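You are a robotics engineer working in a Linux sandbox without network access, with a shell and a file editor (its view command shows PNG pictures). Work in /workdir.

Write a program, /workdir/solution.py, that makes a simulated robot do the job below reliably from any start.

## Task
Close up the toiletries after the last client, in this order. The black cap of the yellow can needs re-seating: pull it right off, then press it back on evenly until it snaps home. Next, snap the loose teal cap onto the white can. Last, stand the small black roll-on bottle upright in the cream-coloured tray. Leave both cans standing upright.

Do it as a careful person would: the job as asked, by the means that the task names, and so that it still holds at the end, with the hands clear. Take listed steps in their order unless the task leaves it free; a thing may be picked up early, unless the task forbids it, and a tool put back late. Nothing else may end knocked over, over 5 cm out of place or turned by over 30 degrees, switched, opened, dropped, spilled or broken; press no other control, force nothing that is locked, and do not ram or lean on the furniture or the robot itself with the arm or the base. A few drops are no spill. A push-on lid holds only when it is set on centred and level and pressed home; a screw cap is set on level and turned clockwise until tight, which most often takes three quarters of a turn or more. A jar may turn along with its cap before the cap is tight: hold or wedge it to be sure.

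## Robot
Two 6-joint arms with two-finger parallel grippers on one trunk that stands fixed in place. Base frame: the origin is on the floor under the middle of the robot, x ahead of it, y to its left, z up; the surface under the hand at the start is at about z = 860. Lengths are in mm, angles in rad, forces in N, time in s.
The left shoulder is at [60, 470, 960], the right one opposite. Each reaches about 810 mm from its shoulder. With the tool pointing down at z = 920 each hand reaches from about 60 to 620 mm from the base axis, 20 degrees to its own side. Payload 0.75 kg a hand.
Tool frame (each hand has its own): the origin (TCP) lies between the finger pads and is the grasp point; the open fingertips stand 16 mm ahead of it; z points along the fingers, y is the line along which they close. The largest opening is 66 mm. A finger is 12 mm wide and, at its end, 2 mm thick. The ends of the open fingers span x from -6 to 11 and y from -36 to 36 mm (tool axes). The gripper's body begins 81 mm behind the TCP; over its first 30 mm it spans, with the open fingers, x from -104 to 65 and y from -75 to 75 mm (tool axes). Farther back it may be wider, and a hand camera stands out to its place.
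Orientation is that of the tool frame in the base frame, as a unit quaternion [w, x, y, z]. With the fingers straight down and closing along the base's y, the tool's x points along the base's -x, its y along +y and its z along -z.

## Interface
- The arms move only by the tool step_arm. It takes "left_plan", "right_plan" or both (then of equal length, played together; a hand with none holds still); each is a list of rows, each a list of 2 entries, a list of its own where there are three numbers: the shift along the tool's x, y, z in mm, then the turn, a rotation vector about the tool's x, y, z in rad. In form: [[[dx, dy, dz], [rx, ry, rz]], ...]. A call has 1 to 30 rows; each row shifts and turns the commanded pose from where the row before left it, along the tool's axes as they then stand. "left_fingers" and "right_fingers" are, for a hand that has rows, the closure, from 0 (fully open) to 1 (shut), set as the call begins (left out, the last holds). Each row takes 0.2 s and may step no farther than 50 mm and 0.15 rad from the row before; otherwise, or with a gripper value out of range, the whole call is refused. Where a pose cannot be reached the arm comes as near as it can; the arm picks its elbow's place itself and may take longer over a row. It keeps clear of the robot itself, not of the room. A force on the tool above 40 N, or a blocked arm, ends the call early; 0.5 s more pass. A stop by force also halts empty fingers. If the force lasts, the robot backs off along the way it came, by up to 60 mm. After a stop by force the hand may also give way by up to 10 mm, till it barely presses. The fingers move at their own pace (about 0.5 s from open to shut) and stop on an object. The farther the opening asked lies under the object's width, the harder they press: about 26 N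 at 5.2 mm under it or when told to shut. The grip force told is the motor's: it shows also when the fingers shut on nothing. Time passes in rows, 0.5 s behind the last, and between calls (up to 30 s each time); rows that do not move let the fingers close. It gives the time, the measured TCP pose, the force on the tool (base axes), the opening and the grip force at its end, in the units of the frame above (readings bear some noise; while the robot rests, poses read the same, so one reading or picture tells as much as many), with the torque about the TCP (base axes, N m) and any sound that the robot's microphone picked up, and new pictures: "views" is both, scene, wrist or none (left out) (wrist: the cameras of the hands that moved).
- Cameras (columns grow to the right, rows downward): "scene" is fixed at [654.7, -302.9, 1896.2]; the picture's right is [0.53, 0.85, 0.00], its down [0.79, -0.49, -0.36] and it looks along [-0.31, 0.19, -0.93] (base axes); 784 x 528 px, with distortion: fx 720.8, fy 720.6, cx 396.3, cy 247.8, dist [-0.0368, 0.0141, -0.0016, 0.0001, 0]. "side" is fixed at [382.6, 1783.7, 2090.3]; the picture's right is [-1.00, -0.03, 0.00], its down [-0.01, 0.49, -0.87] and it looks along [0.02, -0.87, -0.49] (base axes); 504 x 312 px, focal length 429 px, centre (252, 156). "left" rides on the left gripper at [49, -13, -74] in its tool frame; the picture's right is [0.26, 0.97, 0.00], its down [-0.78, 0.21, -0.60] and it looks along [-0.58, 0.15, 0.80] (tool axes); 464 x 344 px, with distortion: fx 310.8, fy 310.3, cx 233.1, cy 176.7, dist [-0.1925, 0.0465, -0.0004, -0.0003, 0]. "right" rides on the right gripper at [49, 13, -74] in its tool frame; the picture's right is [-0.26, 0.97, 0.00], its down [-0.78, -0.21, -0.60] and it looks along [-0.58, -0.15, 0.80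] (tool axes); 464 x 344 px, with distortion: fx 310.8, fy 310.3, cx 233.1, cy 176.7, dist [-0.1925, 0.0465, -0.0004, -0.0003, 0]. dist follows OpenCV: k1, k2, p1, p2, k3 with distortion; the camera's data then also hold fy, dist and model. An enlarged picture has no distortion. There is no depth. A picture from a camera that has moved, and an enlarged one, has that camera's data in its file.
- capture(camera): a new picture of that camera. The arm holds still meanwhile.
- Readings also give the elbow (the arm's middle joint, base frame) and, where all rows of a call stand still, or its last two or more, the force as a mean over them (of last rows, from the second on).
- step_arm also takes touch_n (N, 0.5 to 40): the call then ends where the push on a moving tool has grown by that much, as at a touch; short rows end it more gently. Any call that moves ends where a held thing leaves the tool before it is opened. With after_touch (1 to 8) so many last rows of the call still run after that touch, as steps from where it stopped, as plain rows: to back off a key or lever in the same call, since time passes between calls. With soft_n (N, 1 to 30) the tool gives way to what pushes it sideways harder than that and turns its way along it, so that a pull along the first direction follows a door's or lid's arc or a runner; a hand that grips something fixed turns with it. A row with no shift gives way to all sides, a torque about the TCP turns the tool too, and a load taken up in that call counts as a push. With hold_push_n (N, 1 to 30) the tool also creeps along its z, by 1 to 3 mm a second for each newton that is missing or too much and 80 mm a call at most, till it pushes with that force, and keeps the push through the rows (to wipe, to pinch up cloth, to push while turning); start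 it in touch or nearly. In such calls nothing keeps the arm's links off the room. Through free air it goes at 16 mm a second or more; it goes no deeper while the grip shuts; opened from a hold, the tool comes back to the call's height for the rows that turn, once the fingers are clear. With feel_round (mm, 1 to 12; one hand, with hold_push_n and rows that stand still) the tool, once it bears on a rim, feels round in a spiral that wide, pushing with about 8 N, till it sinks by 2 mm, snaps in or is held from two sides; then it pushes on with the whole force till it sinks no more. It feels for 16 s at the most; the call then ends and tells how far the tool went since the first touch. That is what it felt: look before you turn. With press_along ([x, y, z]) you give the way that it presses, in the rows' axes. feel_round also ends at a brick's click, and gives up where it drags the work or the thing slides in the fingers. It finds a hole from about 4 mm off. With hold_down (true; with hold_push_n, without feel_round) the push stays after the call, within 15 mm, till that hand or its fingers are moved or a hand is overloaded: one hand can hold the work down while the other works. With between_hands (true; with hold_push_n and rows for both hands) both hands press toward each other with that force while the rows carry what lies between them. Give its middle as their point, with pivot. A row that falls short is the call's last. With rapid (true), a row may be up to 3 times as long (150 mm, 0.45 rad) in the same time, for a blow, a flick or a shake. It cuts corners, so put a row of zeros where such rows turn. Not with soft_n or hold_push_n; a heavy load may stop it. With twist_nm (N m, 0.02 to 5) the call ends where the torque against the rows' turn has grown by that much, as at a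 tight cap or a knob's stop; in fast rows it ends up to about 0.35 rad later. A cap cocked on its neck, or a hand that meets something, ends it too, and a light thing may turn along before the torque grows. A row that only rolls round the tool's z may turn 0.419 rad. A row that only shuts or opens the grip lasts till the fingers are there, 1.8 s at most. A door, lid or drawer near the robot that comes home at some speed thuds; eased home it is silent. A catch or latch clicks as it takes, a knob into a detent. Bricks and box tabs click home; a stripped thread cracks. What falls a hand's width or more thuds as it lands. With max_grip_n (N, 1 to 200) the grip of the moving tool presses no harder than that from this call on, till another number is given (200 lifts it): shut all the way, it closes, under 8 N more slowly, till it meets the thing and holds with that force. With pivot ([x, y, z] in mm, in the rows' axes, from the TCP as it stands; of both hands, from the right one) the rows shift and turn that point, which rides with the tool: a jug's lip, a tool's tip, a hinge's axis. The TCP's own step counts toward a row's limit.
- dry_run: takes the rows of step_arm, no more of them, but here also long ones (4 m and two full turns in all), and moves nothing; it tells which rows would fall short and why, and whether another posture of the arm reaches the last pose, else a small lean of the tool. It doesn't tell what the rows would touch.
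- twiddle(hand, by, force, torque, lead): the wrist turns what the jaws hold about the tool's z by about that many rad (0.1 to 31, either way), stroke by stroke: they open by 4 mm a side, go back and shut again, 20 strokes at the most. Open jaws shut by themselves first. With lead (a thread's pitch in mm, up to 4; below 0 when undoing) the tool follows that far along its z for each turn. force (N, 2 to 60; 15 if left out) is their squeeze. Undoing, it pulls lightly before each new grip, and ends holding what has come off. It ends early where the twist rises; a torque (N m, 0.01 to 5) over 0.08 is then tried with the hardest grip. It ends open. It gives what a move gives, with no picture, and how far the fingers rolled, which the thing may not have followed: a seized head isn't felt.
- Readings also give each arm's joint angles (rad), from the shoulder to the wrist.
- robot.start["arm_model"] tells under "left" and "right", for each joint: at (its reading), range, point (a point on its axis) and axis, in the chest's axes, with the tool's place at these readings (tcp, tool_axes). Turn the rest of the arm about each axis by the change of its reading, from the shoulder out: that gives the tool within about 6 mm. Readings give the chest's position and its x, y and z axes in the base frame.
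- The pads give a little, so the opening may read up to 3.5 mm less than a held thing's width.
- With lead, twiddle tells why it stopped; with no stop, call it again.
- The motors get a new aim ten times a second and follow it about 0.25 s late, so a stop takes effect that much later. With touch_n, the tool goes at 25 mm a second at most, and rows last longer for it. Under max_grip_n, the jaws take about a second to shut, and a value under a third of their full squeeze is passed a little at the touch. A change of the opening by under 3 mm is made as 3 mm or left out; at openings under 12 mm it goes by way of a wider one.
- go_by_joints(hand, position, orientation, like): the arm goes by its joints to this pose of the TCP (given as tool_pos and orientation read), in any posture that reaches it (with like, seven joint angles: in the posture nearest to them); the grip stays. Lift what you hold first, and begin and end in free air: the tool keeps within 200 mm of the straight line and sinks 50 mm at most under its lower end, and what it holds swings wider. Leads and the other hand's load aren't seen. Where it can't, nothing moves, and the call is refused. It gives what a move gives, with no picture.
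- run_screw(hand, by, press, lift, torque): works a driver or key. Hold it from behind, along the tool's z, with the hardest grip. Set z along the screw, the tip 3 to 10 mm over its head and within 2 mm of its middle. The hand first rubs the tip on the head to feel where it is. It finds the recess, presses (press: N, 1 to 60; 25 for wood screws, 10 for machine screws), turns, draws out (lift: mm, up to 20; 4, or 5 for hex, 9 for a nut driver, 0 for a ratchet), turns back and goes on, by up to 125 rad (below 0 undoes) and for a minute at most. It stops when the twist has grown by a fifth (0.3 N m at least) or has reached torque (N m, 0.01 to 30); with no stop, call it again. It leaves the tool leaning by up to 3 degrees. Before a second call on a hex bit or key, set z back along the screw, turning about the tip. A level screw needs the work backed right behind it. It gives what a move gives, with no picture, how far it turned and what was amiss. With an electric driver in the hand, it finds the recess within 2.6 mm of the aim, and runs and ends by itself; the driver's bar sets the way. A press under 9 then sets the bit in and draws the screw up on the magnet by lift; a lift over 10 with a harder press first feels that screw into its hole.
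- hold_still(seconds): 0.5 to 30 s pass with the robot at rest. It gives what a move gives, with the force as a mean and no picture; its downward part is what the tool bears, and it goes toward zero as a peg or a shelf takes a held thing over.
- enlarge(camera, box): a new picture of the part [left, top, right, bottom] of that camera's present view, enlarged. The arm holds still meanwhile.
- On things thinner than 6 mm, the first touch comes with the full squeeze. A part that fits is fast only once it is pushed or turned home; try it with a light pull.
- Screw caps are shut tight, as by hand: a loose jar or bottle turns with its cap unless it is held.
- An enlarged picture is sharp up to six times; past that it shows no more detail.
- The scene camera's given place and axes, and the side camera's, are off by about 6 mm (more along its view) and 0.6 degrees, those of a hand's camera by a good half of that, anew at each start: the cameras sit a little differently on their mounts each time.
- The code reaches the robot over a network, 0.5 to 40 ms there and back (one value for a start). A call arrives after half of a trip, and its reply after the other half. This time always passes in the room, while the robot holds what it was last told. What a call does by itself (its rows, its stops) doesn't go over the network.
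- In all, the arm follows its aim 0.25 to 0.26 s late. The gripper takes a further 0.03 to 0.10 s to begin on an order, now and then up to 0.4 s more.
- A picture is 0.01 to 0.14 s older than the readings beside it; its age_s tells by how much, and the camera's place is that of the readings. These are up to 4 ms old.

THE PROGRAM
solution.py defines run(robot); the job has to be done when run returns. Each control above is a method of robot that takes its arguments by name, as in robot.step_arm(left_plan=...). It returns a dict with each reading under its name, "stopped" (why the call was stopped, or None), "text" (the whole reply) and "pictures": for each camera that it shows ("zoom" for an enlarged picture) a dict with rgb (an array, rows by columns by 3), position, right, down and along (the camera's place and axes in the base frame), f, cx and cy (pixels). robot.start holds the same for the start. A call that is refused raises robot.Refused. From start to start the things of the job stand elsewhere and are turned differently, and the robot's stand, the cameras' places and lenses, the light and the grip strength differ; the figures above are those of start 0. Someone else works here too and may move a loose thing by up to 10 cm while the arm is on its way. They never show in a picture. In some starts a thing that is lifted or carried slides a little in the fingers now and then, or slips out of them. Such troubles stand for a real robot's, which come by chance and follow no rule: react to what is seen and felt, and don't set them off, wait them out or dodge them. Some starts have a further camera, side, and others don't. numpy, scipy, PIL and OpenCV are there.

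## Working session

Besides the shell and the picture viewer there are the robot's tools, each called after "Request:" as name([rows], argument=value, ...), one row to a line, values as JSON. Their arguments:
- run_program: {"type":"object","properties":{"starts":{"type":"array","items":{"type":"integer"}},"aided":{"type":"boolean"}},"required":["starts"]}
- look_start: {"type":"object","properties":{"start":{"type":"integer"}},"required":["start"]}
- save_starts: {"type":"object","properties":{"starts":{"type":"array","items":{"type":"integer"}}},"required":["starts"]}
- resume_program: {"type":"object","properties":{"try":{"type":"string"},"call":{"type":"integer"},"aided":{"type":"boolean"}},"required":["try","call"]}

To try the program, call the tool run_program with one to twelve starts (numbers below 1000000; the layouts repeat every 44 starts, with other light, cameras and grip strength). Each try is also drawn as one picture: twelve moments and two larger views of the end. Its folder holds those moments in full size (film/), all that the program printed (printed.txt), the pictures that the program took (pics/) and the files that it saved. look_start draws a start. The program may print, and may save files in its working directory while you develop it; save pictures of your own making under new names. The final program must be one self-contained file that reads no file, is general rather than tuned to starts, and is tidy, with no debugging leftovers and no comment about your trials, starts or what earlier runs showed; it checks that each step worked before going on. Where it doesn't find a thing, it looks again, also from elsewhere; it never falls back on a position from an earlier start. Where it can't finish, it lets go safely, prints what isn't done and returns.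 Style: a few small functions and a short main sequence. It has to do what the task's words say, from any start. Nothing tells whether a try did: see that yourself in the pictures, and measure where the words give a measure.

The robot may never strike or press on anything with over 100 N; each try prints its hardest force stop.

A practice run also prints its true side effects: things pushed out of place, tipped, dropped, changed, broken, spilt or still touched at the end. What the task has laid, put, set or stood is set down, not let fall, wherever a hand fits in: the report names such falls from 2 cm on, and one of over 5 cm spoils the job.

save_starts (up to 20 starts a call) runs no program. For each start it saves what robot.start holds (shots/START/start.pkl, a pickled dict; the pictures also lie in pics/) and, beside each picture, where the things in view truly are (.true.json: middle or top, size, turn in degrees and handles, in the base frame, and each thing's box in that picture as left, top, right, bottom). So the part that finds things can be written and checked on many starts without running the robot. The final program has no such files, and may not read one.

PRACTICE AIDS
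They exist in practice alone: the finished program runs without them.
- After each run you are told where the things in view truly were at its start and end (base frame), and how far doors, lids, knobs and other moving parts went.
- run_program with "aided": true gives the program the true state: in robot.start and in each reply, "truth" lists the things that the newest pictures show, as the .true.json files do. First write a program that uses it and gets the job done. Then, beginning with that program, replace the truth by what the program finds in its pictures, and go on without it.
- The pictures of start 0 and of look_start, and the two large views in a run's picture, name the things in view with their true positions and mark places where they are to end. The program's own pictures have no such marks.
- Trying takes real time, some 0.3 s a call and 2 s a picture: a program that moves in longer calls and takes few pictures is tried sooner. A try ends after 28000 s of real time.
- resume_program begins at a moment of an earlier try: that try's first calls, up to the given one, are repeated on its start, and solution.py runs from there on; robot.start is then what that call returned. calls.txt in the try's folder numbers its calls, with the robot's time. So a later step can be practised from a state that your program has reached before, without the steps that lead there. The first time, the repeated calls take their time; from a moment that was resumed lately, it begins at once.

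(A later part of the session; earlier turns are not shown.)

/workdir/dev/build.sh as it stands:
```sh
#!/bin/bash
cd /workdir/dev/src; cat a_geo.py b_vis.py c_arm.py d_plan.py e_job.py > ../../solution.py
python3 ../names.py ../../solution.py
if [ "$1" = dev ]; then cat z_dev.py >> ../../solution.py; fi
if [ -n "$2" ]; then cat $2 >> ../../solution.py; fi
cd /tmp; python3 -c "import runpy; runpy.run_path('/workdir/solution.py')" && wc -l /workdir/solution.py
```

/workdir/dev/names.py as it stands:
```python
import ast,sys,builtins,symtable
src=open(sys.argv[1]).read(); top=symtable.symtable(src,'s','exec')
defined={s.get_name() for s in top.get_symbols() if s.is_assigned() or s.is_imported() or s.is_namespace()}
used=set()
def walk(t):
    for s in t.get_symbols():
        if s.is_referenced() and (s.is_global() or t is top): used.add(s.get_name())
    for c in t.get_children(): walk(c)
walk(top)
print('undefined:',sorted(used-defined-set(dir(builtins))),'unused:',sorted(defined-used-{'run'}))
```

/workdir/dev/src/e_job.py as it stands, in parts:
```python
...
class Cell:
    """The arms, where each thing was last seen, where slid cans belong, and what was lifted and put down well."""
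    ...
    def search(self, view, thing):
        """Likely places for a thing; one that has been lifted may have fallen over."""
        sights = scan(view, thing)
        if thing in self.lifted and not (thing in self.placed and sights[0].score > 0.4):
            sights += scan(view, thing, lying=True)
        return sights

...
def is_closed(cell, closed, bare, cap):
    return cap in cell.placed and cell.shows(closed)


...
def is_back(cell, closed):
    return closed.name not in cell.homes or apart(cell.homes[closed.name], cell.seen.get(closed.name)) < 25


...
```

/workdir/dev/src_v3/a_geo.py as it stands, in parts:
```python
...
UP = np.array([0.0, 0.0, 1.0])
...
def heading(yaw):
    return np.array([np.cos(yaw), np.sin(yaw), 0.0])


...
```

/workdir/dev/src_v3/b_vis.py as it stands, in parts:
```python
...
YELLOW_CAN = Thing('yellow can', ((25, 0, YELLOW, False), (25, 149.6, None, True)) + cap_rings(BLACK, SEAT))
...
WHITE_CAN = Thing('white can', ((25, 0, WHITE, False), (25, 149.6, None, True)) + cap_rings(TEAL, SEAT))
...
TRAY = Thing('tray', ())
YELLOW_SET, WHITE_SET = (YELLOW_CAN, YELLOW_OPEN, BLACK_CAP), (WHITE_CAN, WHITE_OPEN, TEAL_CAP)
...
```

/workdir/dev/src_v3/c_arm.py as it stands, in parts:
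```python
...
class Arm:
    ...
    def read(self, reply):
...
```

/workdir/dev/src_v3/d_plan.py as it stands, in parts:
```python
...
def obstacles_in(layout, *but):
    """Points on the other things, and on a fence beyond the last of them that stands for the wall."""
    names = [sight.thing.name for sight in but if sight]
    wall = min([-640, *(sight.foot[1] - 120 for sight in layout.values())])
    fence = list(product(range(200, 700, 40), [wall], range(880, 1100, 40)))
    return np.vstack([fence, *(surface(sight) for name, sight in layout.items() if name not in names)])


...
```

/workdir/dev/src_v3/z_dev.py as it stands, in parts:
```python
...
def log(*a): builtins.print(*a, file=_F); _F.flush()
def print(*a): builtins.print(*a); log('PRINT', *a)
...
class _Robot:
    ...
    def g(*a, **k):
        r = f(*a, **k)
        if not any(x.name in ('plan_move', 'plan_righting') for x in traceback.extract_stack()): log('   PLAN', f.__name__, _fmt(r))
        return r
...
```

```bash
cd /workdir; cat > dev/src/x6.py <<'E'

# displace the belief about each thing once
_todo = ['yellow can', 'white can', 'teal cap', 'visit', 'roll-on', 'tray']; _rng = []
def _off(cell, s):
    if not _rng: _rng.append(np.random.default_rng(int(sum(x.score for x in cell.seen.values()) * 1e6)))
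    for _ in range(200):
        d = heading(_rng[0].uniform(0, 6.28)) * _rng[0].uniform(30, 100); g = s._replace(foot=s.foot + d)
        if -70 < d[0] < 35 and g.foot[0] > 280 and g.foot[1] > -600 and np.linalg.norm(obstacles_in(cell.seen, s) - g.foot - 45 * UP, axis=1).min() > (110 if s.thing is TRAY else 55):
            log('MOVED', s.thing.name, d); return g
    return s
_s2 = Cell.survey
def _s3(self):
    _s2(self)
    y = is_closed(self, *YELLOW_SET) and is_back(self, YELLOW_CAN); w = is_closed(self, *WHITE_SET) and is_back(self, WHITE_CAN)
    for n, ok in (('yellow can', not y), ('white can', y and not w), ('teal cap', y and not w), ('roll-on', w), ('tray', w)):
        if ok and n in _todo and n in self.seen:
            _todo.remove(n); self.seen[n] = _off(self, self.seen[n]); break
Cell.survey = _s3
_ci = close_in
def close_in(cell, arm, sight, grip):
    s = _ci(cell, arm, sight, grip)
    if 'visit' in _todo and 'teal cap' not in _todo and traceback.extract_stack()[-2].name == 'fit' and cell.__dict__.setdefault('n', []).append(1) is None and len(cell.n) > 1:
        _todo.remove('visit'); return _off(cell, s)
    return s
E
dev/build.sh dev x6.py
```

```text
undefined: [] unused: []
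1334 /workdir/solution.py
```

Request:
run_program(starts=[99,100,101,102,103,104,105,106], aided=true)

```text
start 99: the program ran to its end; ended at 182 s after 134 calls; force stops 1, the hardest at 42 N; side effects: none; picture: runs/030_start99/film.png
truly, at the start (base frame, mm): mousse can middle [500.0, -81.0, 950.0], turned -142.0 degrees; dry shampoo can middle [534.0, 94.0, 950.0], turned 127.0 degrees; roll on bottle middle [320.0, -416.0, 904.0], turned -122.0 degrees; sorting tray top [388.0, -246.0, 864.0], turned 3.0 degrees; bath sponge middle [400.0, -450.0, 876.0]; sorting tray middle [388.0, -246.0, 882.0], turned 3.0 degrees; mousse cap middle [500.0, -81.0, 1035.0], turned -142.0 degrees; dry shampoo cap middle [390.0, 230.0, 884.0], turned -90.0 degrees; glass cloth middle [652.0, -482.0, 863.0], its own corners [[534.0, -376.0, 863.0], [544.0, -593.0, 863.0], [763.0, -584.0, 863.0], [754.0, -367.0, 863.0]], 100% lying open; rechargeable battery middle [630.0, 88.0, 885.0], turned -90.0 degrees; rechargeable battery middle [630.0, 24.0, 885.0], turned -90.0 degrees
truly, at the end (base frame, mm): mousse can middle [499.0, -79.0, 950.0], turned -139.0 degrees; dry shampoo can middle [534.0, 94.0, 950.0], turned 127.0 degrees; roll on bottle middle [430.0, -241.0, 908.0], turned -141.0 degrees; sorting tray top [388.0, -246.0, 864.0], turned 3.0 degrees; sorting tray middle [388.0, -246.0, 882.0], turned 3.0 degrees
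truly, parts that move: battery charger switch turns from 0 (shut) to 20 (open) degrees: 0 at the start, 0 to 0 on the way, 0 at the end; wax warmer dial turns from 0 (shut) to 240 (open) degrees: 0 at the start, 0 to 0 on the way, 0 at the end; charger contact spring slides from 0 (shut) to 5 (open) mm: -0 at the start, -0 to -0 on the way, -0 at the end; water flosser switch turns from 0 (shut) to 20 (open) degrees: -0 at the start, -0 to -0 on the way, -0 at the end
Setback: stopped in row 8 (left hand): the force on the tool passed its limit at 42 N (the readings are from after the stop); the commanded pose is now the measured one
Setback: the white can is not where it was
All done

start 100: the program ran to its end; ended at 414 s after 355 calls; force stops 0; side effects: cell tipped; dry shampoo tipped; dry shampoo was pushed out of place; cell was pushed out of place; picture: runs/030_start100/film.png
truly, at the start (base frame, mm): mousse can middle [605.0, -94.0, 950.0], turned 41.0 degrees; dry shampoo can middle [582.0, 49.0, 950.0], turned 36.0 degrees; roll on bottle middle [321.0, -492.0, 904.0], turned 78.0 degrees; sorting tray top [581.0, -359.0, 864.0], turned -85.0 degrees; mousse cap middle [605.0, -94.0, 1035.0], turned 41.0 degrees; sorting tray middle [581.0, -359.0, 882.0], turned -85.0 degrees
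truly, at the end (base frame, mm): mousse can middle [605.0, -93.0, 950.0], turned 41.0 degrees; dry shampoo can middle [698.0, 76.0, 885.0], turned -91.0 degrees; roll on bottle middle [583.0, -355.0, 908.0], turned 113.0 degrees; sorting tray top [581.0, -359.0, 864.0], turned -85.0 degrees
truly, parts that move: wax warmer dial turns from 0 (shut) to 240 (open) degrees: 0 at the start, 0 to 0 on the way, 0 at the end; battery charger switch turns from 0 (shut) to 20 (open) degrees: 0 at the start, 0 to 0 on the way, 0 at the end; charger contact spring slides from 0 (shut) to 5 (open) mm: -0 at the start, -0 to -0 on the way, -0 at the end; water flosser switch turns from 0 (shut) to 20 (open) degrees: -0 at the start, -0 to -0 on the way, -0 at the end; lipstick drawer slides from 0 (shut) to 400 (open) mm: 0 at the start, 0 to 0 on the way, 0 at the end
Setback: the white can is not where it was
Setback: there is no safe way to reach in
Setback: the white can is not seen standing
Setback: the white can is not seen standing
Setback: the white can is not seen standing
Setback: the white can is not seen standing
Setback: the white can is not seen standing
Not done: capping the white can

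start 101: the program ran to its end; ended at 233 s after 173 calls; force stops 0; side effects: none; picture: runs/030_start101/film.png
truly, at the start (base frame, mm): mousse can middle [519.0, 43.0, 950.0], turned 108.0 degrees; dry shampoo can middle [512.0, 118.0, 950.0], turned 98.0 degrees; roll on bottle middle [316.0, -317.0, 904.0], turned -90.0 degrees; sorting tray top [532.0, -241.0, 864.0], turned 171.0 degrees; bath sponge middle [400.0, -450.0, 876.0]; mousse cap middle [519.0, 43.0, 1035.0], turned 108.0 degrees; dry shampoo cap middle [390.0, 230.0, 884.0], turned -90.0 degrees; sorting tray middle [532.0, -241.0, 882.0], turned 171.0 degrees; glass cloth middle [652.0, -482.0, 863.0], its own corners [[534.0, -376.0, 863.0], [544.0, -593.0, 863.0], [763.0, -584.0, 863.0], [754.0, -367.0, 863.0]], 100% lying open
truly, at the end (base frame, mm): mousse can middle [461.0, 12.0, 950.0], turned 110.0 degrees; dry shampoo can middle [511.0, 119.0, 950.0], turned 98.0 degrees; roll on bottle middle [501.0, -264.0, 908.0], turned -77.0 degrees; sorting tray top [532.0, -241.0, 864.0], turned 171.0 degrees
truly, parts that move: battery charger switch turns from 0 (shut) to 20 (open) degrees: 0 at the start, 0 to 0 on the way, 0 at the end; wax warmer dial turns from 0 (shut) to 240 (open) degrees: 0 at the start, 0 to 0 on the way, 0 at the end; charger contact spring slides from 0 (shut) to 5 (open) mm: -0 at the start, -0 to -0 on the way, -0 at the end; lipstick drawer slides from 0 (shut) to 400 (open) mm: 0 at the start, 0 to 0 on the way, 0 at the end; water flosser switch turns from 0 (shut) to 20 (open) degrees: -0 at the start, -0 to -0 on the way, -0 at the end
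Setback: the white can is not where it was
Setback: the roll-on is not where it was
All done

start 102: the program ran to its end; ended at 229 s after 160 calls; force stops 0; side effects: none; picture: runs/030_start102/film.png
truly, at the start (base frame, mm): mousse can middle [460.0, -140.0, 950.0], turned 36.0 degrees; dry shampoo can middle [473.0, 3.0, 950.0], turned -63.0 degrees; roll on bottle middle [336.0, -559.0, 904.0], turned 21.0 degrees; sorting tray top [406.0, -310.0, 864.0], turned -177.0 degrees; mousse cap middle [460.0, -140.0, 1035.0], turned 36.0 degrees; sorting tray middle [406.0, -310.0, 882.0], turned -177.0 degrees; bath sponge middle [450.0, -550.0, 876.0]
truly, at the end (base frame, mm): mousse can middle [445.0, -110.0, 950.0], turned 39.0 degrees; dry shampoo can middle [473.0, 4.0, 950.0], turned -62.0 degrees; roll on bottle middle [401.0, -342.0, 908.0], turned 65.0 degrees; sorting tray top [406.0, -310.0, 864.0], turned -177.0 degrees; mousse cap middle [445.0, -110.0, 1035.0], turned 39.0 degrees
truly, parts that move: battery charger switch turns from 0 (shut) to 20 (open) degrees: 0 at the start, 0 to 0 on the way, 0 at the end; wax warmer dial turns from 0 (shut) to 240 (open) degrees: 0 at the start, 0 to 0 on the way, 0 at the end; lipstick drawer slides from 0 (shut) to 400 (open) mm: 0 at the start, 0 to 0 on the way, 0 at the end
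Setback: the white can is not where it was
All done

start 103: the program ran to its end; ended at 236 s after 170 calls; force stops 0; side effects: none; picture: runs/030_start103/film.png
truly, at the start (base frame, mm): mousse can middle [546.0, -86.0, 950.0], turned 11.0 degrees; dry shampoo can middle [502.0, 109.0, 950.0], turned 155.0 degrees; roll on bottle middle [299.0, -593.0, 904.0], turned 115.0 degrees; sorting tray top [345.0, -301.0, 864.0], turned 120.0 degrees; dry shampoo cap middle [390.0, 130.0, 884.0], turned -90.0 degrees; mousse cap middle [546.0, -86.0, 1035.0], turned 11.0 degrees; sorting tray middle [345.0, -301.0, 882.0], turned 120.0 degrees; wax tin middle [620.0, 150.0, 895.0], turned -90.0 degrees; rechargeable battery middle [630.0, -76.0, 885.0], turned -90.0 degrees; rechargeable battery middle [630.0, -12.0, 885.0], turned -90.0 degrees
truly, at the end (base frame, mm): mousse can middle [541.0, -36.0, 950.0], turned 17.0 degrees; dry shampoo can middle [502.0, 107.0, 950.0], turned 156.0 degrees; roll on bottle middle [324.0, -314.0, 908.0], turned -173.0 degrees; sorting tray top [329.0, -263.0, 864.0], turned 110.0 degrees; sorting tray middle [329.0, -263.0, 882.0], turned 110.0 degrees
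truly, parts that move: battery charger switch turns from 0 (shut) to 20 (open) degrees: 0 at the start, 0 to 0 on the way, 0 at the end; wax warmer dial turns from 0 (shut) to 240 (open) degrees: 0 at the start, 0 to 0 on the way, 0 at the end; charger contact spring slides from 0 (shut) to 5 (open) mm: -0 at the start, -0 to -0 on the way, -0 at the end; water flosser switch turns from 0 (shut) to 20 (open) degrees: -0 at the start, -0 to -0 on the way, -0 at the end
Setback: the white can is not where it was
Setback: the roll-on is not where it was
All done

start 104: the program ran to its end; ended at 266 s after 190 calls; force stops 1, the hardest at 40 N; side effects: none; picture: runs/030_start104/film.png
truly, at the start (base frame, mm): mousse can middle [442.0, -107.0, 950.0], turned 88.0 degrees; dry shampoo can middle [408.0, 90.0, 950.0], turned 79.0 degrees; roll on bottle middle [315.0, -446.0, 904.0], turned 36.0 degrees; sorting tray top [328.0, -267.0, 864.0], turned -170.0 degrees; mousse cap middle [442.0, -107.0, 1035.0], turned 88.0 degrees; sorting tray middle [328.0, -267.0, 882.0], turned -170.0 degrees; dry shampoo cap middle [390.0, 180.0, 884.0], turned -90.0 degrees; bath sponge middle [400.0, -500.0, 876.0]; wax tin middle [620.0, 200.0, 895.0], turned -90.0 degrees; rechargeable battery middle [630.0, 38.0, 885.0], turned -90.0 degrees; rechargeable battery middle [630.0, -26.0, 885.0], turned -90.0 degrees
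truly, at the end (base frame, mm): mousse can middle [442.0, -109.0, 950.0], turned 88.0 degrees; dry shampoo can middle [409.0, 91.0, 950.0], turned 80.0 degrees; roll on bottle middle [370.0, -245.0, 908.0], turned 31.0 degrees; sorting tray top [328.0, -267.0, 864.0], turned -170.0 degrees; dry shampoo cap middle [409.0, 91.0, 1035.0], turned -75.0 degrees; sorting tray middle [328.0, -267.0, 882.0], turned -170.0 degrees; mousse cap middle [442.0, -109.0, 1035.0], turned 90.0 degrees
truly, parts that move: battery charger switch turns from 0 (shut) to 20 (open) degrees: 0 at the start, 0 to 0 on the way, 0 at the end; wax warmer dial turns from 0 (shut) to 240 (open) degrees: 0 at the start, 0 to 0 on the way, 0 at the end; charger contact spring slides from 0 (shut) to 5 (open) mm: -0 at the start, -0 to -0 on the way, -0 at the end; lipstick drawer slides from 0 (shut) to 400 (open) mm: 0 at the start, 0 to 0 on the way, 0 at the end
Setback: stopped in row 7 (left hand): the force on the tool passed its limit at 40 N (the readings are from after the stop); the commanded pose is now the measured one
Setback: the white can is not where it was
Setback: the teal cap is not where it was
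Setback: the white can is not where it was
Setback: there is no safe way to reach in
All done

start 105: the program ran to its end; ended at 172 s after 134 calls; force stops 0; side effects: none; picture: runs/030_start105/film.png
truly, at the start (base frame, mm): mousse can middle [603.0, -72.0, 950.0], turned -147.0 degrees; dry shampoo can middle [596.0, 151.0, 950.0], turned -53.0 degrees; roll on bottle middle [522.0, -406.0, 904.0], turned 179.0 degrees; sorting tray top [647.0, -244.0, 864.0], turned -84.0 degrees; dry shampoo cap middle [490.0, 180.0, 884.0], turned -90.0 degrees; mousse cap middle [603.0, -72.0, 1035.0], turned -147.0 degrees
truly, at the end (base frame, mm): mousse can middle [604.0, -73.0, 950.0], turned -147.0 degrees; dry shampoo can middle [597.0, 153.0, 950.0], turned -53.0 degrees; roll on bottle middle [694.0, -225.0, 908.0], turned -156.0 degrees; sorting tray top [647.0, -244.0, 864.0], turned -84.0 degrees
truly, parts that move: wax warmer dial turns from 0 (shut) to 240 (open) degrees: 0 at the start, 0 to 0 on the way, 0 at the end; battery charger switch turns from 0 (shut) to 20 (open) degrees: 0 at the start, 0 to 0 on the way, 0 at the end; charger contact spring slides from 0 (shut) to 5 (open) mm: -0 at the start, -0 to -0 on the way, -0 at the end; water flosser switch turns from 0 (shut) to 20 (open) degrees: -0 at the start, -0 to -0 on the way, -0 at the end
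Setback: the white can is not where it was
Setback: there is no safe way to reach in
All done

start 106: the program ran to its end; ended at 151 s after 120 calls; force stops 0; side effects: none; picture: runs/030_start106/film.png
truly, at the start (base frame, mm): mousse can middle [497.0, -67.0, 950.0], turned -84.0 degrees; dry shampoo can middle [571.0, 18.0, 950.0], turned -153.0 degrees; roll on bottle middle [347.0, -407.0, 904.0], turned -43.0 degrees; sorting tray top [592.0, -255.0, 864.0], turned -103.0 degrees; mousse cap middle [497.0, -67.0, 1035.0], turned -84.0 degrees; dry shampoo cap middle [440.0, 180.0, 884.0], turned -90.0 degrees; sorting tray middle [592.0, -255.0, 882.0], turned -103.0 degrees; bath sponge middle [450.0, -500.0, 876.0]
truly, at the end (base frame, mm): mousse can middle [497.0, -65.0, 950.0], turned -84.0 degrees; dry shampoo can middle [570.0, 17.0, 950.0], turned -153.0 degrees; roll on bottle middle [617.0, -228.0, 908.0], turned 29.0 degrees; sorting tray top [592.0, -255.0, 864.0], turned -103.0 degrees
truly, parts that move: wax warmer dial turns from 0 (shut) to 240 (open) degrees: 0 at the start, 0 to 0 on the way, 0 at the end; battery charger switch turns from 0 (shut) to 20 (open) degrees: 0 at the start, 0 to 0 on the way, 0 at the end; charger contact spring slides from 0 (shut) to 5 (open) mm: -0 at the start, -0 to -0 on the way, -0 at the end; lipstick drawer slides from 0 (shut) to 400 (open) mm: 0 at the start, 0 to 0 on the way, 0 at the end; water flosser switch turns from 0 (shut) to 20 (open) degrees: -0 at the start, -0 to -0 on the way, -0 at the end
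Setback: there is no safe way to reach in
All done
```

```bash
cd /workdir; for s in 99 100 104; do echo == $s; grep -A9 "MOVED white" runs/030_start$s/out.txt | cut -c1-175 | sed 's/  */ /g; s/_[gj]\.//' | head -24; done
```

```text
== 99
MOVED white can [-6.3 81.8 0. ]
 PLAN plan_transfer (27.2 (left h25/y-55/p42 h25/y-32/p42))
 65 jump t=90 l [ 456.3 223.6 1146.3] q5=0.78 F=[ 0. -1. 7.] w=66.1 e=[ 0.1 -0.6 -1.1]
 66 jump t=92 l [ 457.2 225.1 1066.6] q5=0.52 F=[ 0. -2. 7.] w=66.1 e=[ 1. 0.9 -0.2]
 TRUE Bc(499,-79,z1011,t0)
 SEE d13 white can s=0.33 top=[ 511.3 208.7 1047.9] d=[-21.3 31.9 32.9] tilt=[4.8 1.1]
 SEE d14 white can s=0.32 top=[ 580.1 195.1 1026.6] d=[47.4 18.4 11.6] tilt=[-0.8 3.2]
PRINT Setback: the white can is not where it was
 68 jump t=97 l [ 456.8 224.8 1149.1] q5=0.79 F=[ 2. -3. -7.] w=66.1 e=[-0.4 -0.3 -0.9]
 69 jump t=99 l [ 60.9 182.8 1147.3] q5=1.85 F=[ 0. -2. -8.] w=66.1 e=[ 0.9 -2.2 -2.7]
== 100
MOVED white can [-43.3 -79.9 0. ]
 66 jump t=79 l [ 60.9 183.6 1148.5] q5=1.85 F=[ 0. -14. 9.] w=65.9 e=[ 0.9 -1.4 -1.5]
 PLAN plan_slide (22.7 (right h120/y-10/p12 h120/y-21/p12))
 67 jump t=100 r [ 272.5 -257.3 1150.1] q5=1.86 F=[ -8. -7. -11.] w=65.7 e=[0.4 0.6 0.1]
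 68 jump t=104 r [ 709.6 -322.7 1144.3] q5=-0.57 F=[-14. -7. -2.] w=65.7 e=[ 2.2 -3.9 -5.8]
 69 jump t=105 r [ 707.1 -318.4 1003.5] q5=-0.56 F=[2. 2. 4.] w=65.7 e=[-0.3 0.4 -6.5]
 SEE d12 white can s=0.37 top=[ 739.8 -313. 1050.4] d=[-56.3 20.7 35.4] tilt=[ 0.9 -4. ]
 SEE d13 white can s=0.37 top=[ 740. -313.1 1050.6] d=[-56.2 20.6 35.6] tilt=[ 1.1 -4. ]
PRINT Setback: the white can is not where it was
 71 jump t=111 r [ 706.3 -319.8 1149.8] q5=-0.59 F=[ 1. -2. -8.] w=65.7 e=[-0.8 -1.4 -0.2]
== 104
MOVED white can [ 24.6 -44. 0. ]
 PLAN plan_transfer (27.2 (left h25/y-60/p42 h25/y-48/p42))
 68 jump t=98 l [ 389.8 109.6 1145.4] q5=0.79 F=[-1. -1. 6.] w=66.0 e=[-0.1 -0.2 -2.3]
 69 jump t=98 l [ 390.4 109.4 1065.3] q5=0.53 F=[-1. -1. 5.] w=66.0 e=[ 0.5 -0.4 -1.5]
 SEE d15 white can s=0.30 top=[ 490.2 29.3 1060.3] d=[ 39.5 -14.1 45.3] tilt=[-2.4 0.5]
 SEE d16 white can s=0.32 top=[ 534.6 3.5 1026.3] d=[ 83.9 -39.9 11.3] tilt=[ 2.6 -1.1]
PRINT Setback: the white can is not where it was
 71 jump t=105 l [ 390.5 109.8 1149.9] q5=0.80 F=[ 2. -3. -7.] w=66.0 e=[ 0.1 0.4 -0.1]
 72 jump t=107 l [ 60.7 183. 1148.6] q5=1.85 F=[ 1. -2. -7.] w=66.0 e=[ 0.7 -2. -1.4]
 SURVEY tray [ 345. -270.] 0.83 | yellow can* [ 459. -113.] 0.65 | roll-on [ 327. -450.] 0.41 | white can [425. 87.] 0.44 | teal cap [408. 175.] 0.68 |
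--
MOVED white can [ 28.6 -53.3 0. ]
 95 glide t=143 l [ 354.8 124.9 1087.4] q5=0.63 F=[ 10. -12. 2.] w=66.0 e=[-0.4 -0.1 -2.1] r=0.8
 96 jump t=145 l [ 362.6 254.1 1086.6] q5=0.85 F=[10. -7. 4.] w=66.0 e=[-0.6 0.4 -0.8]
 97 jump t=146 l [364. 255.5 914.3] q5=0.49 F=[0. 0. 6.] w=66.0 e=[ 0.8 1.8 -0.7]
 SEE d25 teal cap s=0.69 top=[374.4 175. 871.6] d=[-33.4 -0.6 -10.9] tilt=[-1.4 -3.4]
 99 glide t=149 l [353.8 213.7 885.8] q5=0.32 F=[-8. 7. 4.] w=66.0 e=[ 1.7 -0.3 -0.3] r=0.3
 SEE d26 teal cap s=0.68 top=[376.3 170.8 877.1] d=[ 1.8 -4.2 5.5] tilt=[-1.3 -3.3]
101 glide t=150 l [369.9 181.4 880.9] q5=0.27 F=[-8. 9. 2.] w=66.0 e=[-0.4 0.3 -0.7] r=0.7
 SEE d27 teal cap s=0.66 top=[378.4 171.1 878.7] d=[2.1 0.3 1.7] tilt=[-1.3 -3.3]
103 glide t=151 l [377.9 171.9 881.9] q5=0.26 F=[-9. 7. 3.] w=66.0 e=[-0.4 1. 0.7] r=0.5
```

```bash
cd /workdir; dev/lg 030_start100 55 125 | cut -c1-175 | grep -v "CONFIRM" | head -90; dev/lg 030_start99 3 12 | cut -c1-200;  dev/lg 030_start104 3 12 | cut -c1-200
```

```text
 62 jump t=75 l [209.8 208.7 1149] q5=1.85 F=[-7 11 -11] w=65.9 e=[-0.2 -1.5 -1]
 64 jump t=77 l [261.4 123.2 1149.3] q5=1.35 F=[1 -2 9] w=65.9 e=[1.4 -0.4 -0.7]
 TRUE Bc(605,-93,z1011,t0)
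 SURVEY tray [574 -351] 0.76 | roll-on [317 -487] 0.57 | yellow can* [593 -84] 0.60 | white can [839 -254] 0.30 | teal cap [456 123] 0.63 |
MOVED white can [-43.3 -79.9 0]
 66 jump t=79 l [60.9 183.6 1148.5] q5=1.85 F=[0 -14 9] w=65.9 e=[0.9 -1.4 -1.5]
 PLAN plan_slide (22.7 (right h120/y-10/p12 h120/y-21/p12))
 67 jump t=100 r [272.5 -257.3 1150.1] q5=1.86 F=[-8 -7 -11] w=65.7 e=[0.4 0.6 0.1]
 68 jump t=104 r [709.6 -322.7 1144.3] q5=-0.57 F=[-14 -7 -2] w=65.7 e=[2.2 -3.9 -5.8]
 69 jump t=105 r [707.1 -318.4 1003.5] q5=-0.56 F=[2 2 4] w=65.7 e=[-0.3 0.4 -6.5]
 SEE d12 white can s=0.37 top=[739.8 -313 1050.4] d=[-56.3 20.7 35.4] tilt=[0.9 -4]
 SEE d13 white can s=0.37 top=[740 -313.1 1050.6] d=[-56.2 20.6 35.6] tilt=[1.1 -4]
PRINT Setback: the white can is not where it was
 71 jump t=111 r [706.3 -319.8 1149.8] q5=-0.59 F=[1 -2 -8] w=65.7 e=[-0.8 -1.4 -0.2]
 72 jump t=114 r [273.3 -256.9 1147.1] q5=1.85 F=[11 9 7] w=65.7 e=[1.2 1 -2.9]
 73 jump t=116 r [61.6 -184.3 1147.5] q5=1.85 F=[2 12 9] w=65.7 e=[1.6 0.7 -2.5]
 83 jump t=124 l [210.5 209.5 1149.1] q5=1.86 F=[-7 11 -13] w=65.9 e=[0.5 -0.7 -0.9]
 85 jump t=127 l [260.8 123 1148.9] q5=1.36 F=[1 -2 9] w=65.9 e=[0.8 -0.6 -1.1]
 SURVEY tray [576 -351] 0.75 | yellow can* [593 -84] 0.59 | roll-on [317 -487] 0.56 | white can [841 -251] 0.30 | teal cap [456 123] 0.61 |
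MOVED teal cap [34.2 13.5 0]
 87 jump t=129 l [60.9 183.2 1148.6] q5=1.85 F=[1 -14 10] w=65.9 e=[0.9 -1.8 -1.4]
 PLAN plan_slide (-20.5 (right h100/y16/p0 h100/y11/p0))
PRINT Setback: there is no safe way to reach in
 97 jump t=167 l [210.3 210.4 1149.2] q5=1.86 F=[-8 10 -11] w=65.9 e=[0.3 0.2 -0.8]
 99 jump t=169 l [261.3 123.4 1149] q5=1.35 F=[2 -2 8] w=65.9 e=[1.3 -0.2 -1]
101 jump t=171 l [321 318 1147.4] q5=1.85 F=[-0 -1 -10] w=65.9 e=[1.2 -2 -2.6]
103 jump t=173 l [407.9 271.1 1149.4] q5=1.36 F=[3 1 9] w=65.9 e=[1.5 1.1 -0.6]
105 jump t=175 l [361.9 469.1 1147.6] q5=1.85 F=[0 -1 -10] w=65.9 e=[1.9 -0.9 -2.4]
107 jump t=176 l [460.6 471 1149.8] q5=1.35 F=[1 -1 8] w=65.9 e=[0.6 1 -0.2]
109 jump t=179 l [59.3 183.8 1148.2] q5=1.85 F=[1 -12 7] w=65.9 e=[-0.7 -1.2 -1.8]
110 jump t=180 r [209.9 -208.9 1149.7] q5=1.86 F=[-7 -9 -9] w=65.7 e=[-0.1 1.3 -0.3]
112 jump t=182 r [261 -123.6 1148] q5=1.35 F=[-1 1 6] w=65.7 e=[1 -0 -2]
114 jump t=184 r [321.3 -318.5 1148.5] q5=1.85 F=[1 2 -6] w=65.7 e=[1.5 1.5 -1.5]
116 jump t=185 r [407.1 -269.6 1147.8] q5=1.36 F=[0 0 6] w=65.7 e=[0.7 0.4 -2.2]
118 jump t=187 r [360.9 -469.4 1048.3] q5=1.51 F=[11 0 3] w=65.7 e=[0.9 0.6 -1.7]
120 jump t=189 r [459.8 -469.5 1047.7] q5=1.02 F=[1 1 6] w=65.7 e=[-0.2 0.5 -2.3]
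122 jump t=191 r [60.7 -183 1148.7] q5=1.85 F=[1 2 -8] w=65.7 e=[0.7 2 -1.3]
 SURVEY tray [574 -351] 0.76 | yellow can* [593 -84] 0.59 | roll-on [317 -487] 0.55 |
PRINT Setback: the white can is not seen standing
 3 jump t=5 r [60.2 -184 1149.6] q5=1.85 F=[0 -12 -11] w=66.1 e=[0.2 1 -0.4]
 SURVEY tray [393 -247] 0.76 | roll-on [323 -416] 0.57 | yellow can* [503 -82] 0.55 | white can [539 95] 0.43 | teal cap [394 234] 0.61 |
MOVED yellow can [24.4 -58.2 0]
 PLAN plan_pull (24.0 (left h100/y-53/p6 h176/y45/p42))
 5 jump t=10 l [272.5 257.5 1150] q5=1.86 F=[-8 7 -9] w=66.1 e=[0.4 -0.4 0]
 6 jump t=13 l [473.3 -69.5 1145.2] q5=-0.02 F=[-13 16 -3] w=66.1 e=[0.2 -1 -4.8]
 7 jump t=15 l [474.3 -67.2 1065.5] q5=-0.48 F=[3 -0 33] w=66.1 e=[1.2 1.3 75.5]
 TRUE Y(499,-78,z860,t2) Bc(498,-75,z1010,t2)
 SEE d00 yellow can s=0.68 top=[494.5 -76.6 1032.2] d=[-33.4 63.3 -2.1] tilt=[1.2 1.3]
 9 glide t=19 l [480 -38.4 1060.4] q5=-0.61 F=[-4 7 -1] w=66.1 stopped in row 8 (left hand): the force on the tool passed its limit at 42 N (the readings are from after the stop); the commanded pose i
PRINT Setback: stopped in row 8 (left hand): the force on the tool passed its limit at 42 N (the readings are from after the stop); the commanded pose is now the measured one
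 10 release.relax t=20 l [479.9 -39.2 1061.8] q5=-0.60 F=[-1 2 -8] w=66.1
 11 release.fingers t=21 l [479.8 -39.2 1062.6] q5=-0.60 F=[0 2 -7] w=66.1
 12 glide t=22 l [435.1 13.7 1070.7] q5=-0.76 F=[11 -15 -4] w=66.1 e=[-1.2 -1.6 14.3] r=1.7
 3 jump t=4 l [59.7 182.1 1148.5] q5=1.85 F=[0 -13 9] w=66.0 e=[-0.3 -2.9 -1.5]
 SURVEY tray [345 -270] 0.83 | yellow can* [459 -111] 0.62 | white can [425 87] 0.45 | roll-on [327 -449] 0.41 | teal cap [408 175] 0.69 |
MOVED yellow can [14.7 -36.7 0]
 PLAN plan_pull (28.5 (left h100/y-46/p12 h176/y48/p42))
 5 jump t=12 l [273 257.9 1150] q5=1.86 F=[-8 7 -10] w=66.0 e=[0.9 0 0]
 6 jump t=15 l [412.3 -83.2 1145] q5=-0.32 F=[-6 16 -2] w=66.0 e=[1.1 -0.3 -5]
 7 jump t=17 l [415.4 -80 1071.3] q5=-0.45 F=[2 -0 38] w=66.0 e=[4.2 2.9 81.3]
 TRUE Y(439,-107,z860,t2) Bc(436,-106,z1010,t2)
 SEE d00 yellow can s=0.58 top=[425 -125.9 1041.3] d=[-48.5 22 7] tilt=[-2.4 -2.8]
 9 glide t=20 l [393.3 -90.4 1071.7] q5=-0.50 F=[-4 8 39] w=66.0 e=[-3.7 -0.7 92.6] r=11.7
 TRUE Y(429,-112,z859,t9) Bc(417,-116,z1007,t9)
 SEE d01 yellow can s=0.24 top=[426.1 -124.4 1051.7] d=[1.1 1.5 10.5] tilt=[-2.4 -2.8]
 SEE d02 yellow can s=0.69 top=[399.5 -129.8 1040.1] d=[-25.5 -3.9 -1.2] tilt=[-9.7 -4.4]
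 11 glide t=23 l [395.7 -99.5 1074.1] q5=-0.53 F=[6 -14 1] w=66.0 stopped in row 7 (left hand): the force on the tool passed its limit at 40 N (the readings are from after the stop); the commanded pos
PRINT Setback: stopped in row 7 (left hand): the force on the tool passed its limit at 40 N (the readings are from after the stop); the commanded pose is now the measured one
 12 release.relax t=24 l [395.5 -95.3 1073.9] q5=-0.51 F=[4 -12 6] w=66.0
```

View /workdir/runs/030_start100/film.png

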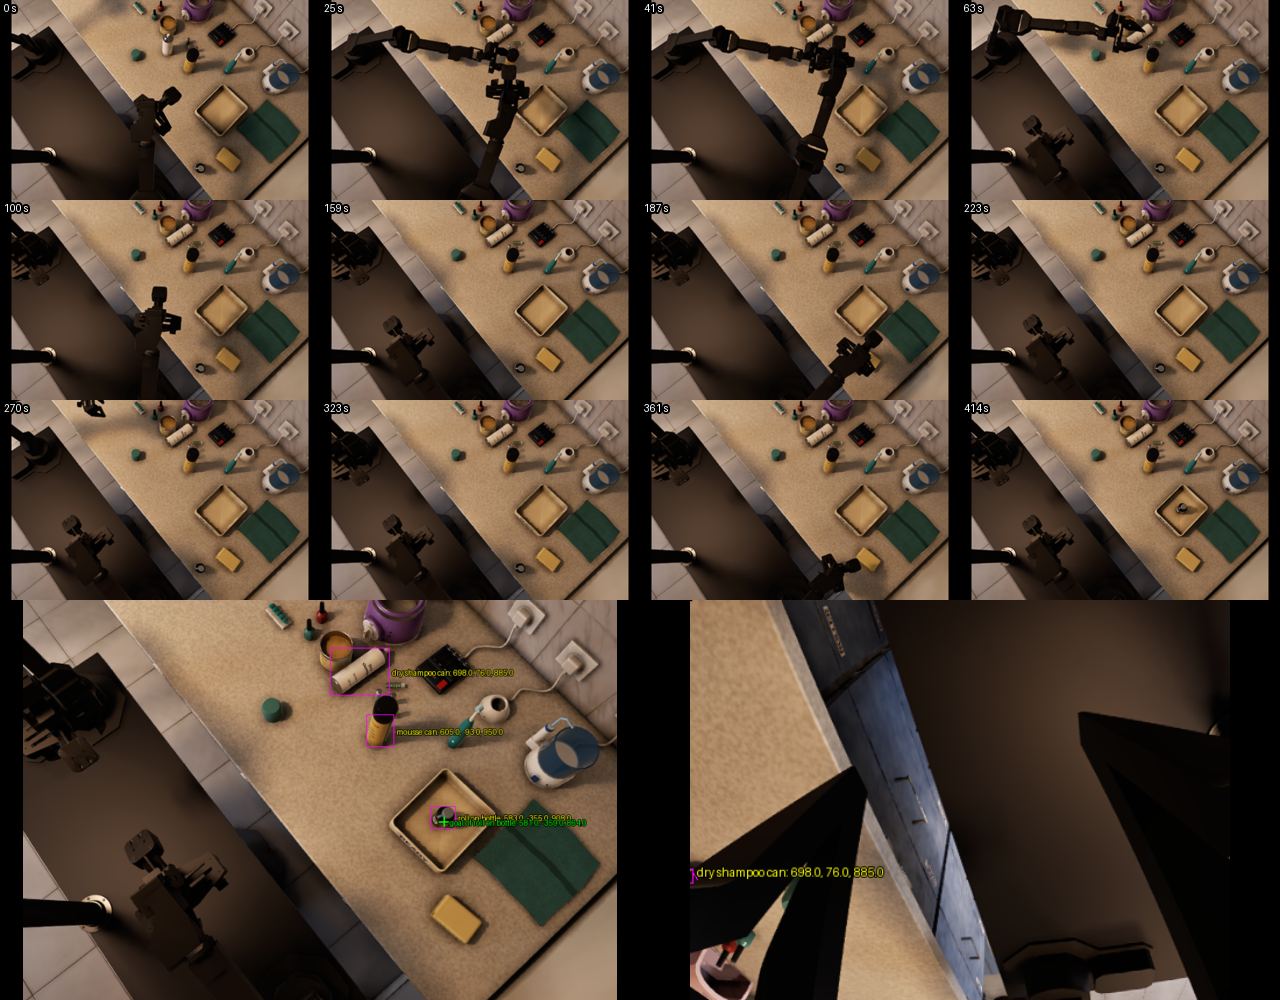

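```bash
cd /workdir; dev/lg 030_start100 0 54 | cut -c1-185 | grep -v "CONFIRM" | grep -v "pull_off\|seat.press" | head -70
```

```text
 TRUE Y(605,-94,z860,t0) W(582,49,z860,t0) Ro(321,-492,z860,t0) Bc(605,-94,z1011,t0) Tr(581,-359,z860,t0)
 1 jump t=3 l [60.3 182.5 1149.2] q5=1.85 F=[1 12 -13] w=65.9 e=[0.3 -2.5 -0.8]
 2 jump t=4 r [60.6 -182.4 1148] q5=1.85 F=[1 12 6] w=65.9 e=[0.6 2.6 -2]
 SURVEY tray [573 -351] 0.76 | yellow can* [593 -84] 0.59 | roll-on [317 -487] 0.56 | white can [568 55] 0.41 | teal cap [425 134] 0.61 |
MOVED yellow can [-56.8 -45.8 0]
 PLAN plan_pull (25.5 (left h100/y-52/p6 h176/y46/p42))
 4 jump t=12 l [272 257.2 1148.8] q5=1.85 F=[-9 9 -13] w=65.9 e=[-0.1 -0.7 -1.2]
 5 jump t=14 l [479.4 -61.8 1142.6] q5=-0.02 F=[-12 14 -3] w=65.9 e=[-0.5 -2.6 -6.2]
 6 jump t=16 l [481.6 -59.1 984.6] q5=-0.45 F=[2 -4 6] w=65.9 e=[1.7 0.1 -5.4]
 TRUE Tc(440,130,z860,t0)
 SEE d00 yellow can s=0.60 top=[593.9 -110.9 1043] d=[58 18.8 8.7] tilt=[-2.4 0.7]
 8 glide t=20 l [569.2 -74.5 971.5] q5=-0.32 F=[-18 20 2] w=65.9 e=[0.2 2.1 -9.3] r=1.1
 TRUE W(629,42,z854,t30)
 SEE d01 yellow can s=0.63 top=[589.1 -107.3 1037.9] d=[-4.8 3.7 -5.2] tilt=[-2.6 -0.5]
 10 glide t=21 l [583 -98.8 964.2] q5=-0.22 F=[-16 24 5] w=65.9 e=[-1.9 -1.6 -1.4] r=0.3
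 TRUE W(698,76,z850,t90)
 SEE d02 yellow can s=0.58 top=[587.8 -105.8 1036.4] d=[-1.3 1.5 -1.4] tilt=[-2.6 -0.6]
 12 glide t=22 l [590.3 -106.2 961.7] q5=-0.18 F=[-11 22 9] w=65.9 e=[-0.9 -1.1 -0.5] r=0.3
 13 grasp.fingers t=23 l [591.3 -106.1 962] q5=-0.17 F=[-7 18 8] w=46.8
 14 jump t=25 r [472.9 -193.1 1145.3] q5=0.84 F=[1 1 7] w=65.9 e=[0 0.9 -2.7]
 15 jump t=26 r [473.5 -194.1 1064] q5=0.59 F=[0 1 7] w=65.9 e=[0.6 -0.1 -1.8]
 TRUE Y(605,-95,z860,t0) Bc(605,-95,z1011,t0)
 SEE d03 yellow can s=0.66 top=[615.9 -103.5 1044] d=[80 26.2 9.7] tilt=[2.1 -4.6]
 17 glide t=31 r [583.7 -136.2 1051.5] q5=0.71 F=[-18 -7 -5] w=65.9 e=[-0.8 -0.4 -5.9] r=0.4
 SEE d04 yellow can s=0.69 top=[608.7 -103.4 1044.7] d=[-7.2 0.1 0.8] tilt=[2 -4.4]
 19 glide t=32 r [601 -112.7 1046.8] q5=0.74 F=[-18 -11 -6] w=65.9 e=[0.6 -0.6 -1.4] r=0.2
 SEE d05 yellow can s=0.68 top=[607.6 -102.5 1042.9] d=[-1.1 0.9 -1.8] tilt=[2 -4.4]
 21 glide t=33 r [608 -102.6 1043.6] q5=0.76 F=[-20 -12 -6] w=65.9 e=[0.4 0 -0.8] r=0.4
 22 grasp.fingers t=35 r [607.8 -101.2 1044.2] q5=0.76 F=[-11 -7 0] w=56.1
 SEE d06 yellow can s=0.68 top=[606.9 -102.2 1042.3] d=[-0.7 0.4 -0.6] tilt=[1.9 -5]
 27 glide t=39 r [608.6 -99.9 1104] q5=0.97 F=[-22 -12 -10] w=55.9 e=[0.8 1.3 -0.2] r=0.5
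 TRUE Y(605,-93,z860,t0) Bc(608,-95,z1071,t0)
 SEE d07 black cap s=0.71 top=[607.6 -101 1102] d=[-0.1 -0.1 -0] tilt=[1.5 -4.8]
 29 glide t=40 r [609.6 -104.8 1089] q5=0.90 F=[26 15 8] w=55.9 e=[0.4 -0.2 5] r=0.7
 30 glide t=41 r [607.5 -102.5 1063.4] q5=0.81 F=[19 9 3] w=55.9 e=[-0.8 -0.2 5.3] r=0.2
 31 glide t=42 r [607.1 -101.6 1051.3] q5=0.80 F=[4 0 6] w=55.9 e=[-1.2 0.7 -6.8] r=0.7
 32 glide t=42 r [605.8 -102.6 1061.6] q5=0.80 F=[7 4 -6] w=55.9 e=[-2.5 -0.3 3.5] r=0.3
 TRUE Bc(603,-96,z1028,t0)
 SEE d08 black cap s=0.76 top=[604.9 -103.6 1059.7] d=[0 0 0] tilt=[1.5 -5]
 SEE d09 yellow can s=0.54 top=[605.9 -98.1 1024.9] d=[-0.3 2.4 1.8] tilt=[2 -5]
 34 glide t=44 r [608.6 -97.5 1049.5] q5=0.79 F=[-19 -11 -4] w=55.9 e=[0.9 1.9 -3.5] r=0.1
 35 glide t=45 r [606.8 -99 1053.4] q5=0.81 F=[18 11 1] w=55.9 e=[-0.9 0.4 0.4] r=0.4
 TRUE Bc(604,-93,z1020,t1)
 SEE d10 black cap s=0.71 top=[605.8 -100 1051.5] d=[-0 0 -0] tilt=[2.3 -4.9]
 SEE d11 yellow can s=0.61 top=[606.2 -98.7 1024.3] d=[0.3 -0.6 -0.6] tilt=[2 -5]
 37 glide t=46 r [608.8 -100.1 1047.2] q5=0.77 F=[24 14 4] w=55.9 e=[1 -0.7 1.8] r=0.5
 41 press.relax t=50 r [607 -100.5 1044.3] q5=0.80 F=[-23 -11 -12] w=55.9
 42 release.relax t=50 r [607.3 -100.2 1044.3] q5=0.80 F=[-13 -6 -7] w=55.9
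 43 release.fingers t=52 r [607.8 -100.4 1050.2] q5=0.81 F=[-14 -7 -6] w=65.7
 44 glide t=54 r [576 -143 1099.9] q5=0.85 F=[19 11 4] w=65.7 e=[1.9 -1.9 3.8] r=0.5
 45 jump t=54 r [577.5 -142.8 1144.8] q5=1.02 F=[-20 -10 -11] w=65.7 e=[1.5 0.2 -5.2]
 46 jump t=56 r [60.5 -183 1147.9] q5=1.85 F=[2 12 6] w=65.7 e=[0.5 2 -2.1]
 47 release.relax t=57 l [592 -105.5 961.8] q5=-0.17 F=[-5 14 2] w=46.8
 48 release.fingers t=59 l [592.2 -105.5 963.5] q5=-0.17 F=[-5 10 1] w=65.9
 49 glide t=60 l [550.7 -50.6 977.7] q5=-0.44 F=[18 -19 -6] w=65.9 e=[2.2 0.5 8.2] r=1.3
 50 jump t=63 l [550.3 -51.3 1148.7] q5=-0.11 F=[1 -2 -5] w=65.9 e=[-0.4 -0.7 -1.3]
 51 jump t=66 l [273.4 256.8 1148.6] q5=1.85 F=[11 -11 10] w=65.9 e=[1.3 -1.1 -1.4]
 52 jump t=67 l [59.6 184.1 1148.4] q5=1.86 F=[0 -14 10] w=65.9 e=[-0.4 -0.9 -1.6]
```

```bash
cd /workdir; cat > /tmp/a.py <<'E'
import glob,re,numpy as np
D=[];J=[]
for f in sorted(glob.glob('runs/02[0-9]_*/out.txt')+glob.glob('runs/01[5-9]_*/out.txt')):
    L=open(f).read().split('\n'); prev=''; o=[]
    for l in L:
        m=re.search(r'SEE d(\d+) (\w+).* s=([\d.]+) .* d=\[(.*?)\]',l)
        if m and 'jump' in prev and float(m[3])>0.5:
            d=np.array(m[4].split(),float); D.append((np.linalg.norm(d[:2]),f[5:-8],m[1],m[2],d))
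        m=re.search(r'jump.* e=\[(.*?)\]',l)
        if m: J.append((np.linalg.norm(np.array(m[1].split(),float)),f[5:-8],l[:4]))
        if 'TRUE' not in l: prev=l
D.sort(key=lambda x:-x[0]); print(len(D),np.percentile([d[0] for d in D],[50,75,90,95,99]).round())
for d in D[:14]: print(round(d[0]),*d[1:])
J.sort(reverse=True); print(len(J),[(round(a),b,c) for a,b,c in J[:10]])
E
python3 /tmp/a.py; grep -A28 "MOVED tray" runs/030_start103/out.txt | cut -c1-175 | sed 's/  */ /g; s/_[gj]\.//' | tail -14
```

```text
488 [10. 17. 24. 29. 35.]
40 024_start64 06 yellow [-28.   28.3 -10.1]
40 024_start65 03 yellow [-23.9 -31.5   8.6]
39 017_start16 00 yellow [-30.9 -23.7   8.1]
36 023_start36 00 yellow [ -0.5 -35.7  -6.9]
35 017_start12 00 yellow [  3.8 -34.9   5.2]
35 023_start20 00 yellow [ -8.2  34.1 -15.1]
35 016_start8 04 yellow [ 13.9  32.  -17.5]
35 024_start58 25 roll [ 10.8  32.8 -10.8]
34 016_start6 00 yellow [ 0.6 34.1  8.4]
34 023_start23 04 yellow [  5.8  33.3 -15.1]
33 029_start94 00 yellow [ 8.6 32.2  6.4]
33 015_start8 04 yellow [ 18.9  27.3 -21.4]
33 016_start5 00 yellow [-16.8  28.    3.7]
33 028_start27 00 roll [-9.6 31.1 -0.4]
2454 [(53, '023_start28', '  6 '), (52, '026_start68', ' 36 '), (50, '027_start0', ' 23 '), (43, '025_start11', ' 23 '), (43, '025_start0', ' 66 '), (42, '025_start0', ' 77 '), (41, '026_start68', ' 24 '), (30, '026_start68', ' 20 '), (28, '025_start0', ' 20 '), (27, '028_start27', ' 39 ')]
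163 glide t=227 r [ 344.4 -357.8 904.4] q5=1.07 F=[15. 1. -2.] w=65.5 e=[-0.7 0.1 0.3] r=0.3
 TRUE Ro(325,-314,z864,t0) Tr(330,-264,z860,t0)
 SEE d40 roll-on s=0.22 top=[ 334.6 -338.3 927.4] d=[-5.9 8.2 4.3] tilt=[-1. 0.4]
 SEE d41 roll-on s=0.41 top=[ 321.8 -314.5 924.7] d=[-18.7 32. 1.5] tilt=[-1.6 1.4]
PRINT Setback: the roll-on is not where it was
165 release.relax t=229 r [ 344. -357.3 904.2] q5=1.07 F=[ 6. 0. -2.] w=65.5
166 release.fingers t=231 r [ 343.9 -357.3 904.3] q5=1.07 F=[ 6. -1. -2.] w=65.5
167 glide t=232 r [ 349.8 -377.4 968.4] q5=1.30 F=[ 1. 2. -10.] w=65.5 e=[-1.6 1.4 -2.1] r=0.1
168 jump t=234 r [ 351.8 -377.8 1147.2] q5=1.88 F=[ 1. 1. -8.] w=65.5 e=[ 2. -0.4 -2.8]
169 jump t=236 r [ 60.2 -182.7 1147.2] q5=1.85 F=[-0. 14. 10.] w=65.5 e=[ 0.2 2.3 -2.8]
 TRUE Ro(324,-314,z864,t0) Tr(329,-263,z860,t0)
 SURVEY white can* [500. 109.] 0.74 | yellow can* [540. -35.] 0.72 | roll-on [ 322. -317.] 0.50 | tray [ 331. -264.] 0.49 |
PRINT All done
cpu 64
```

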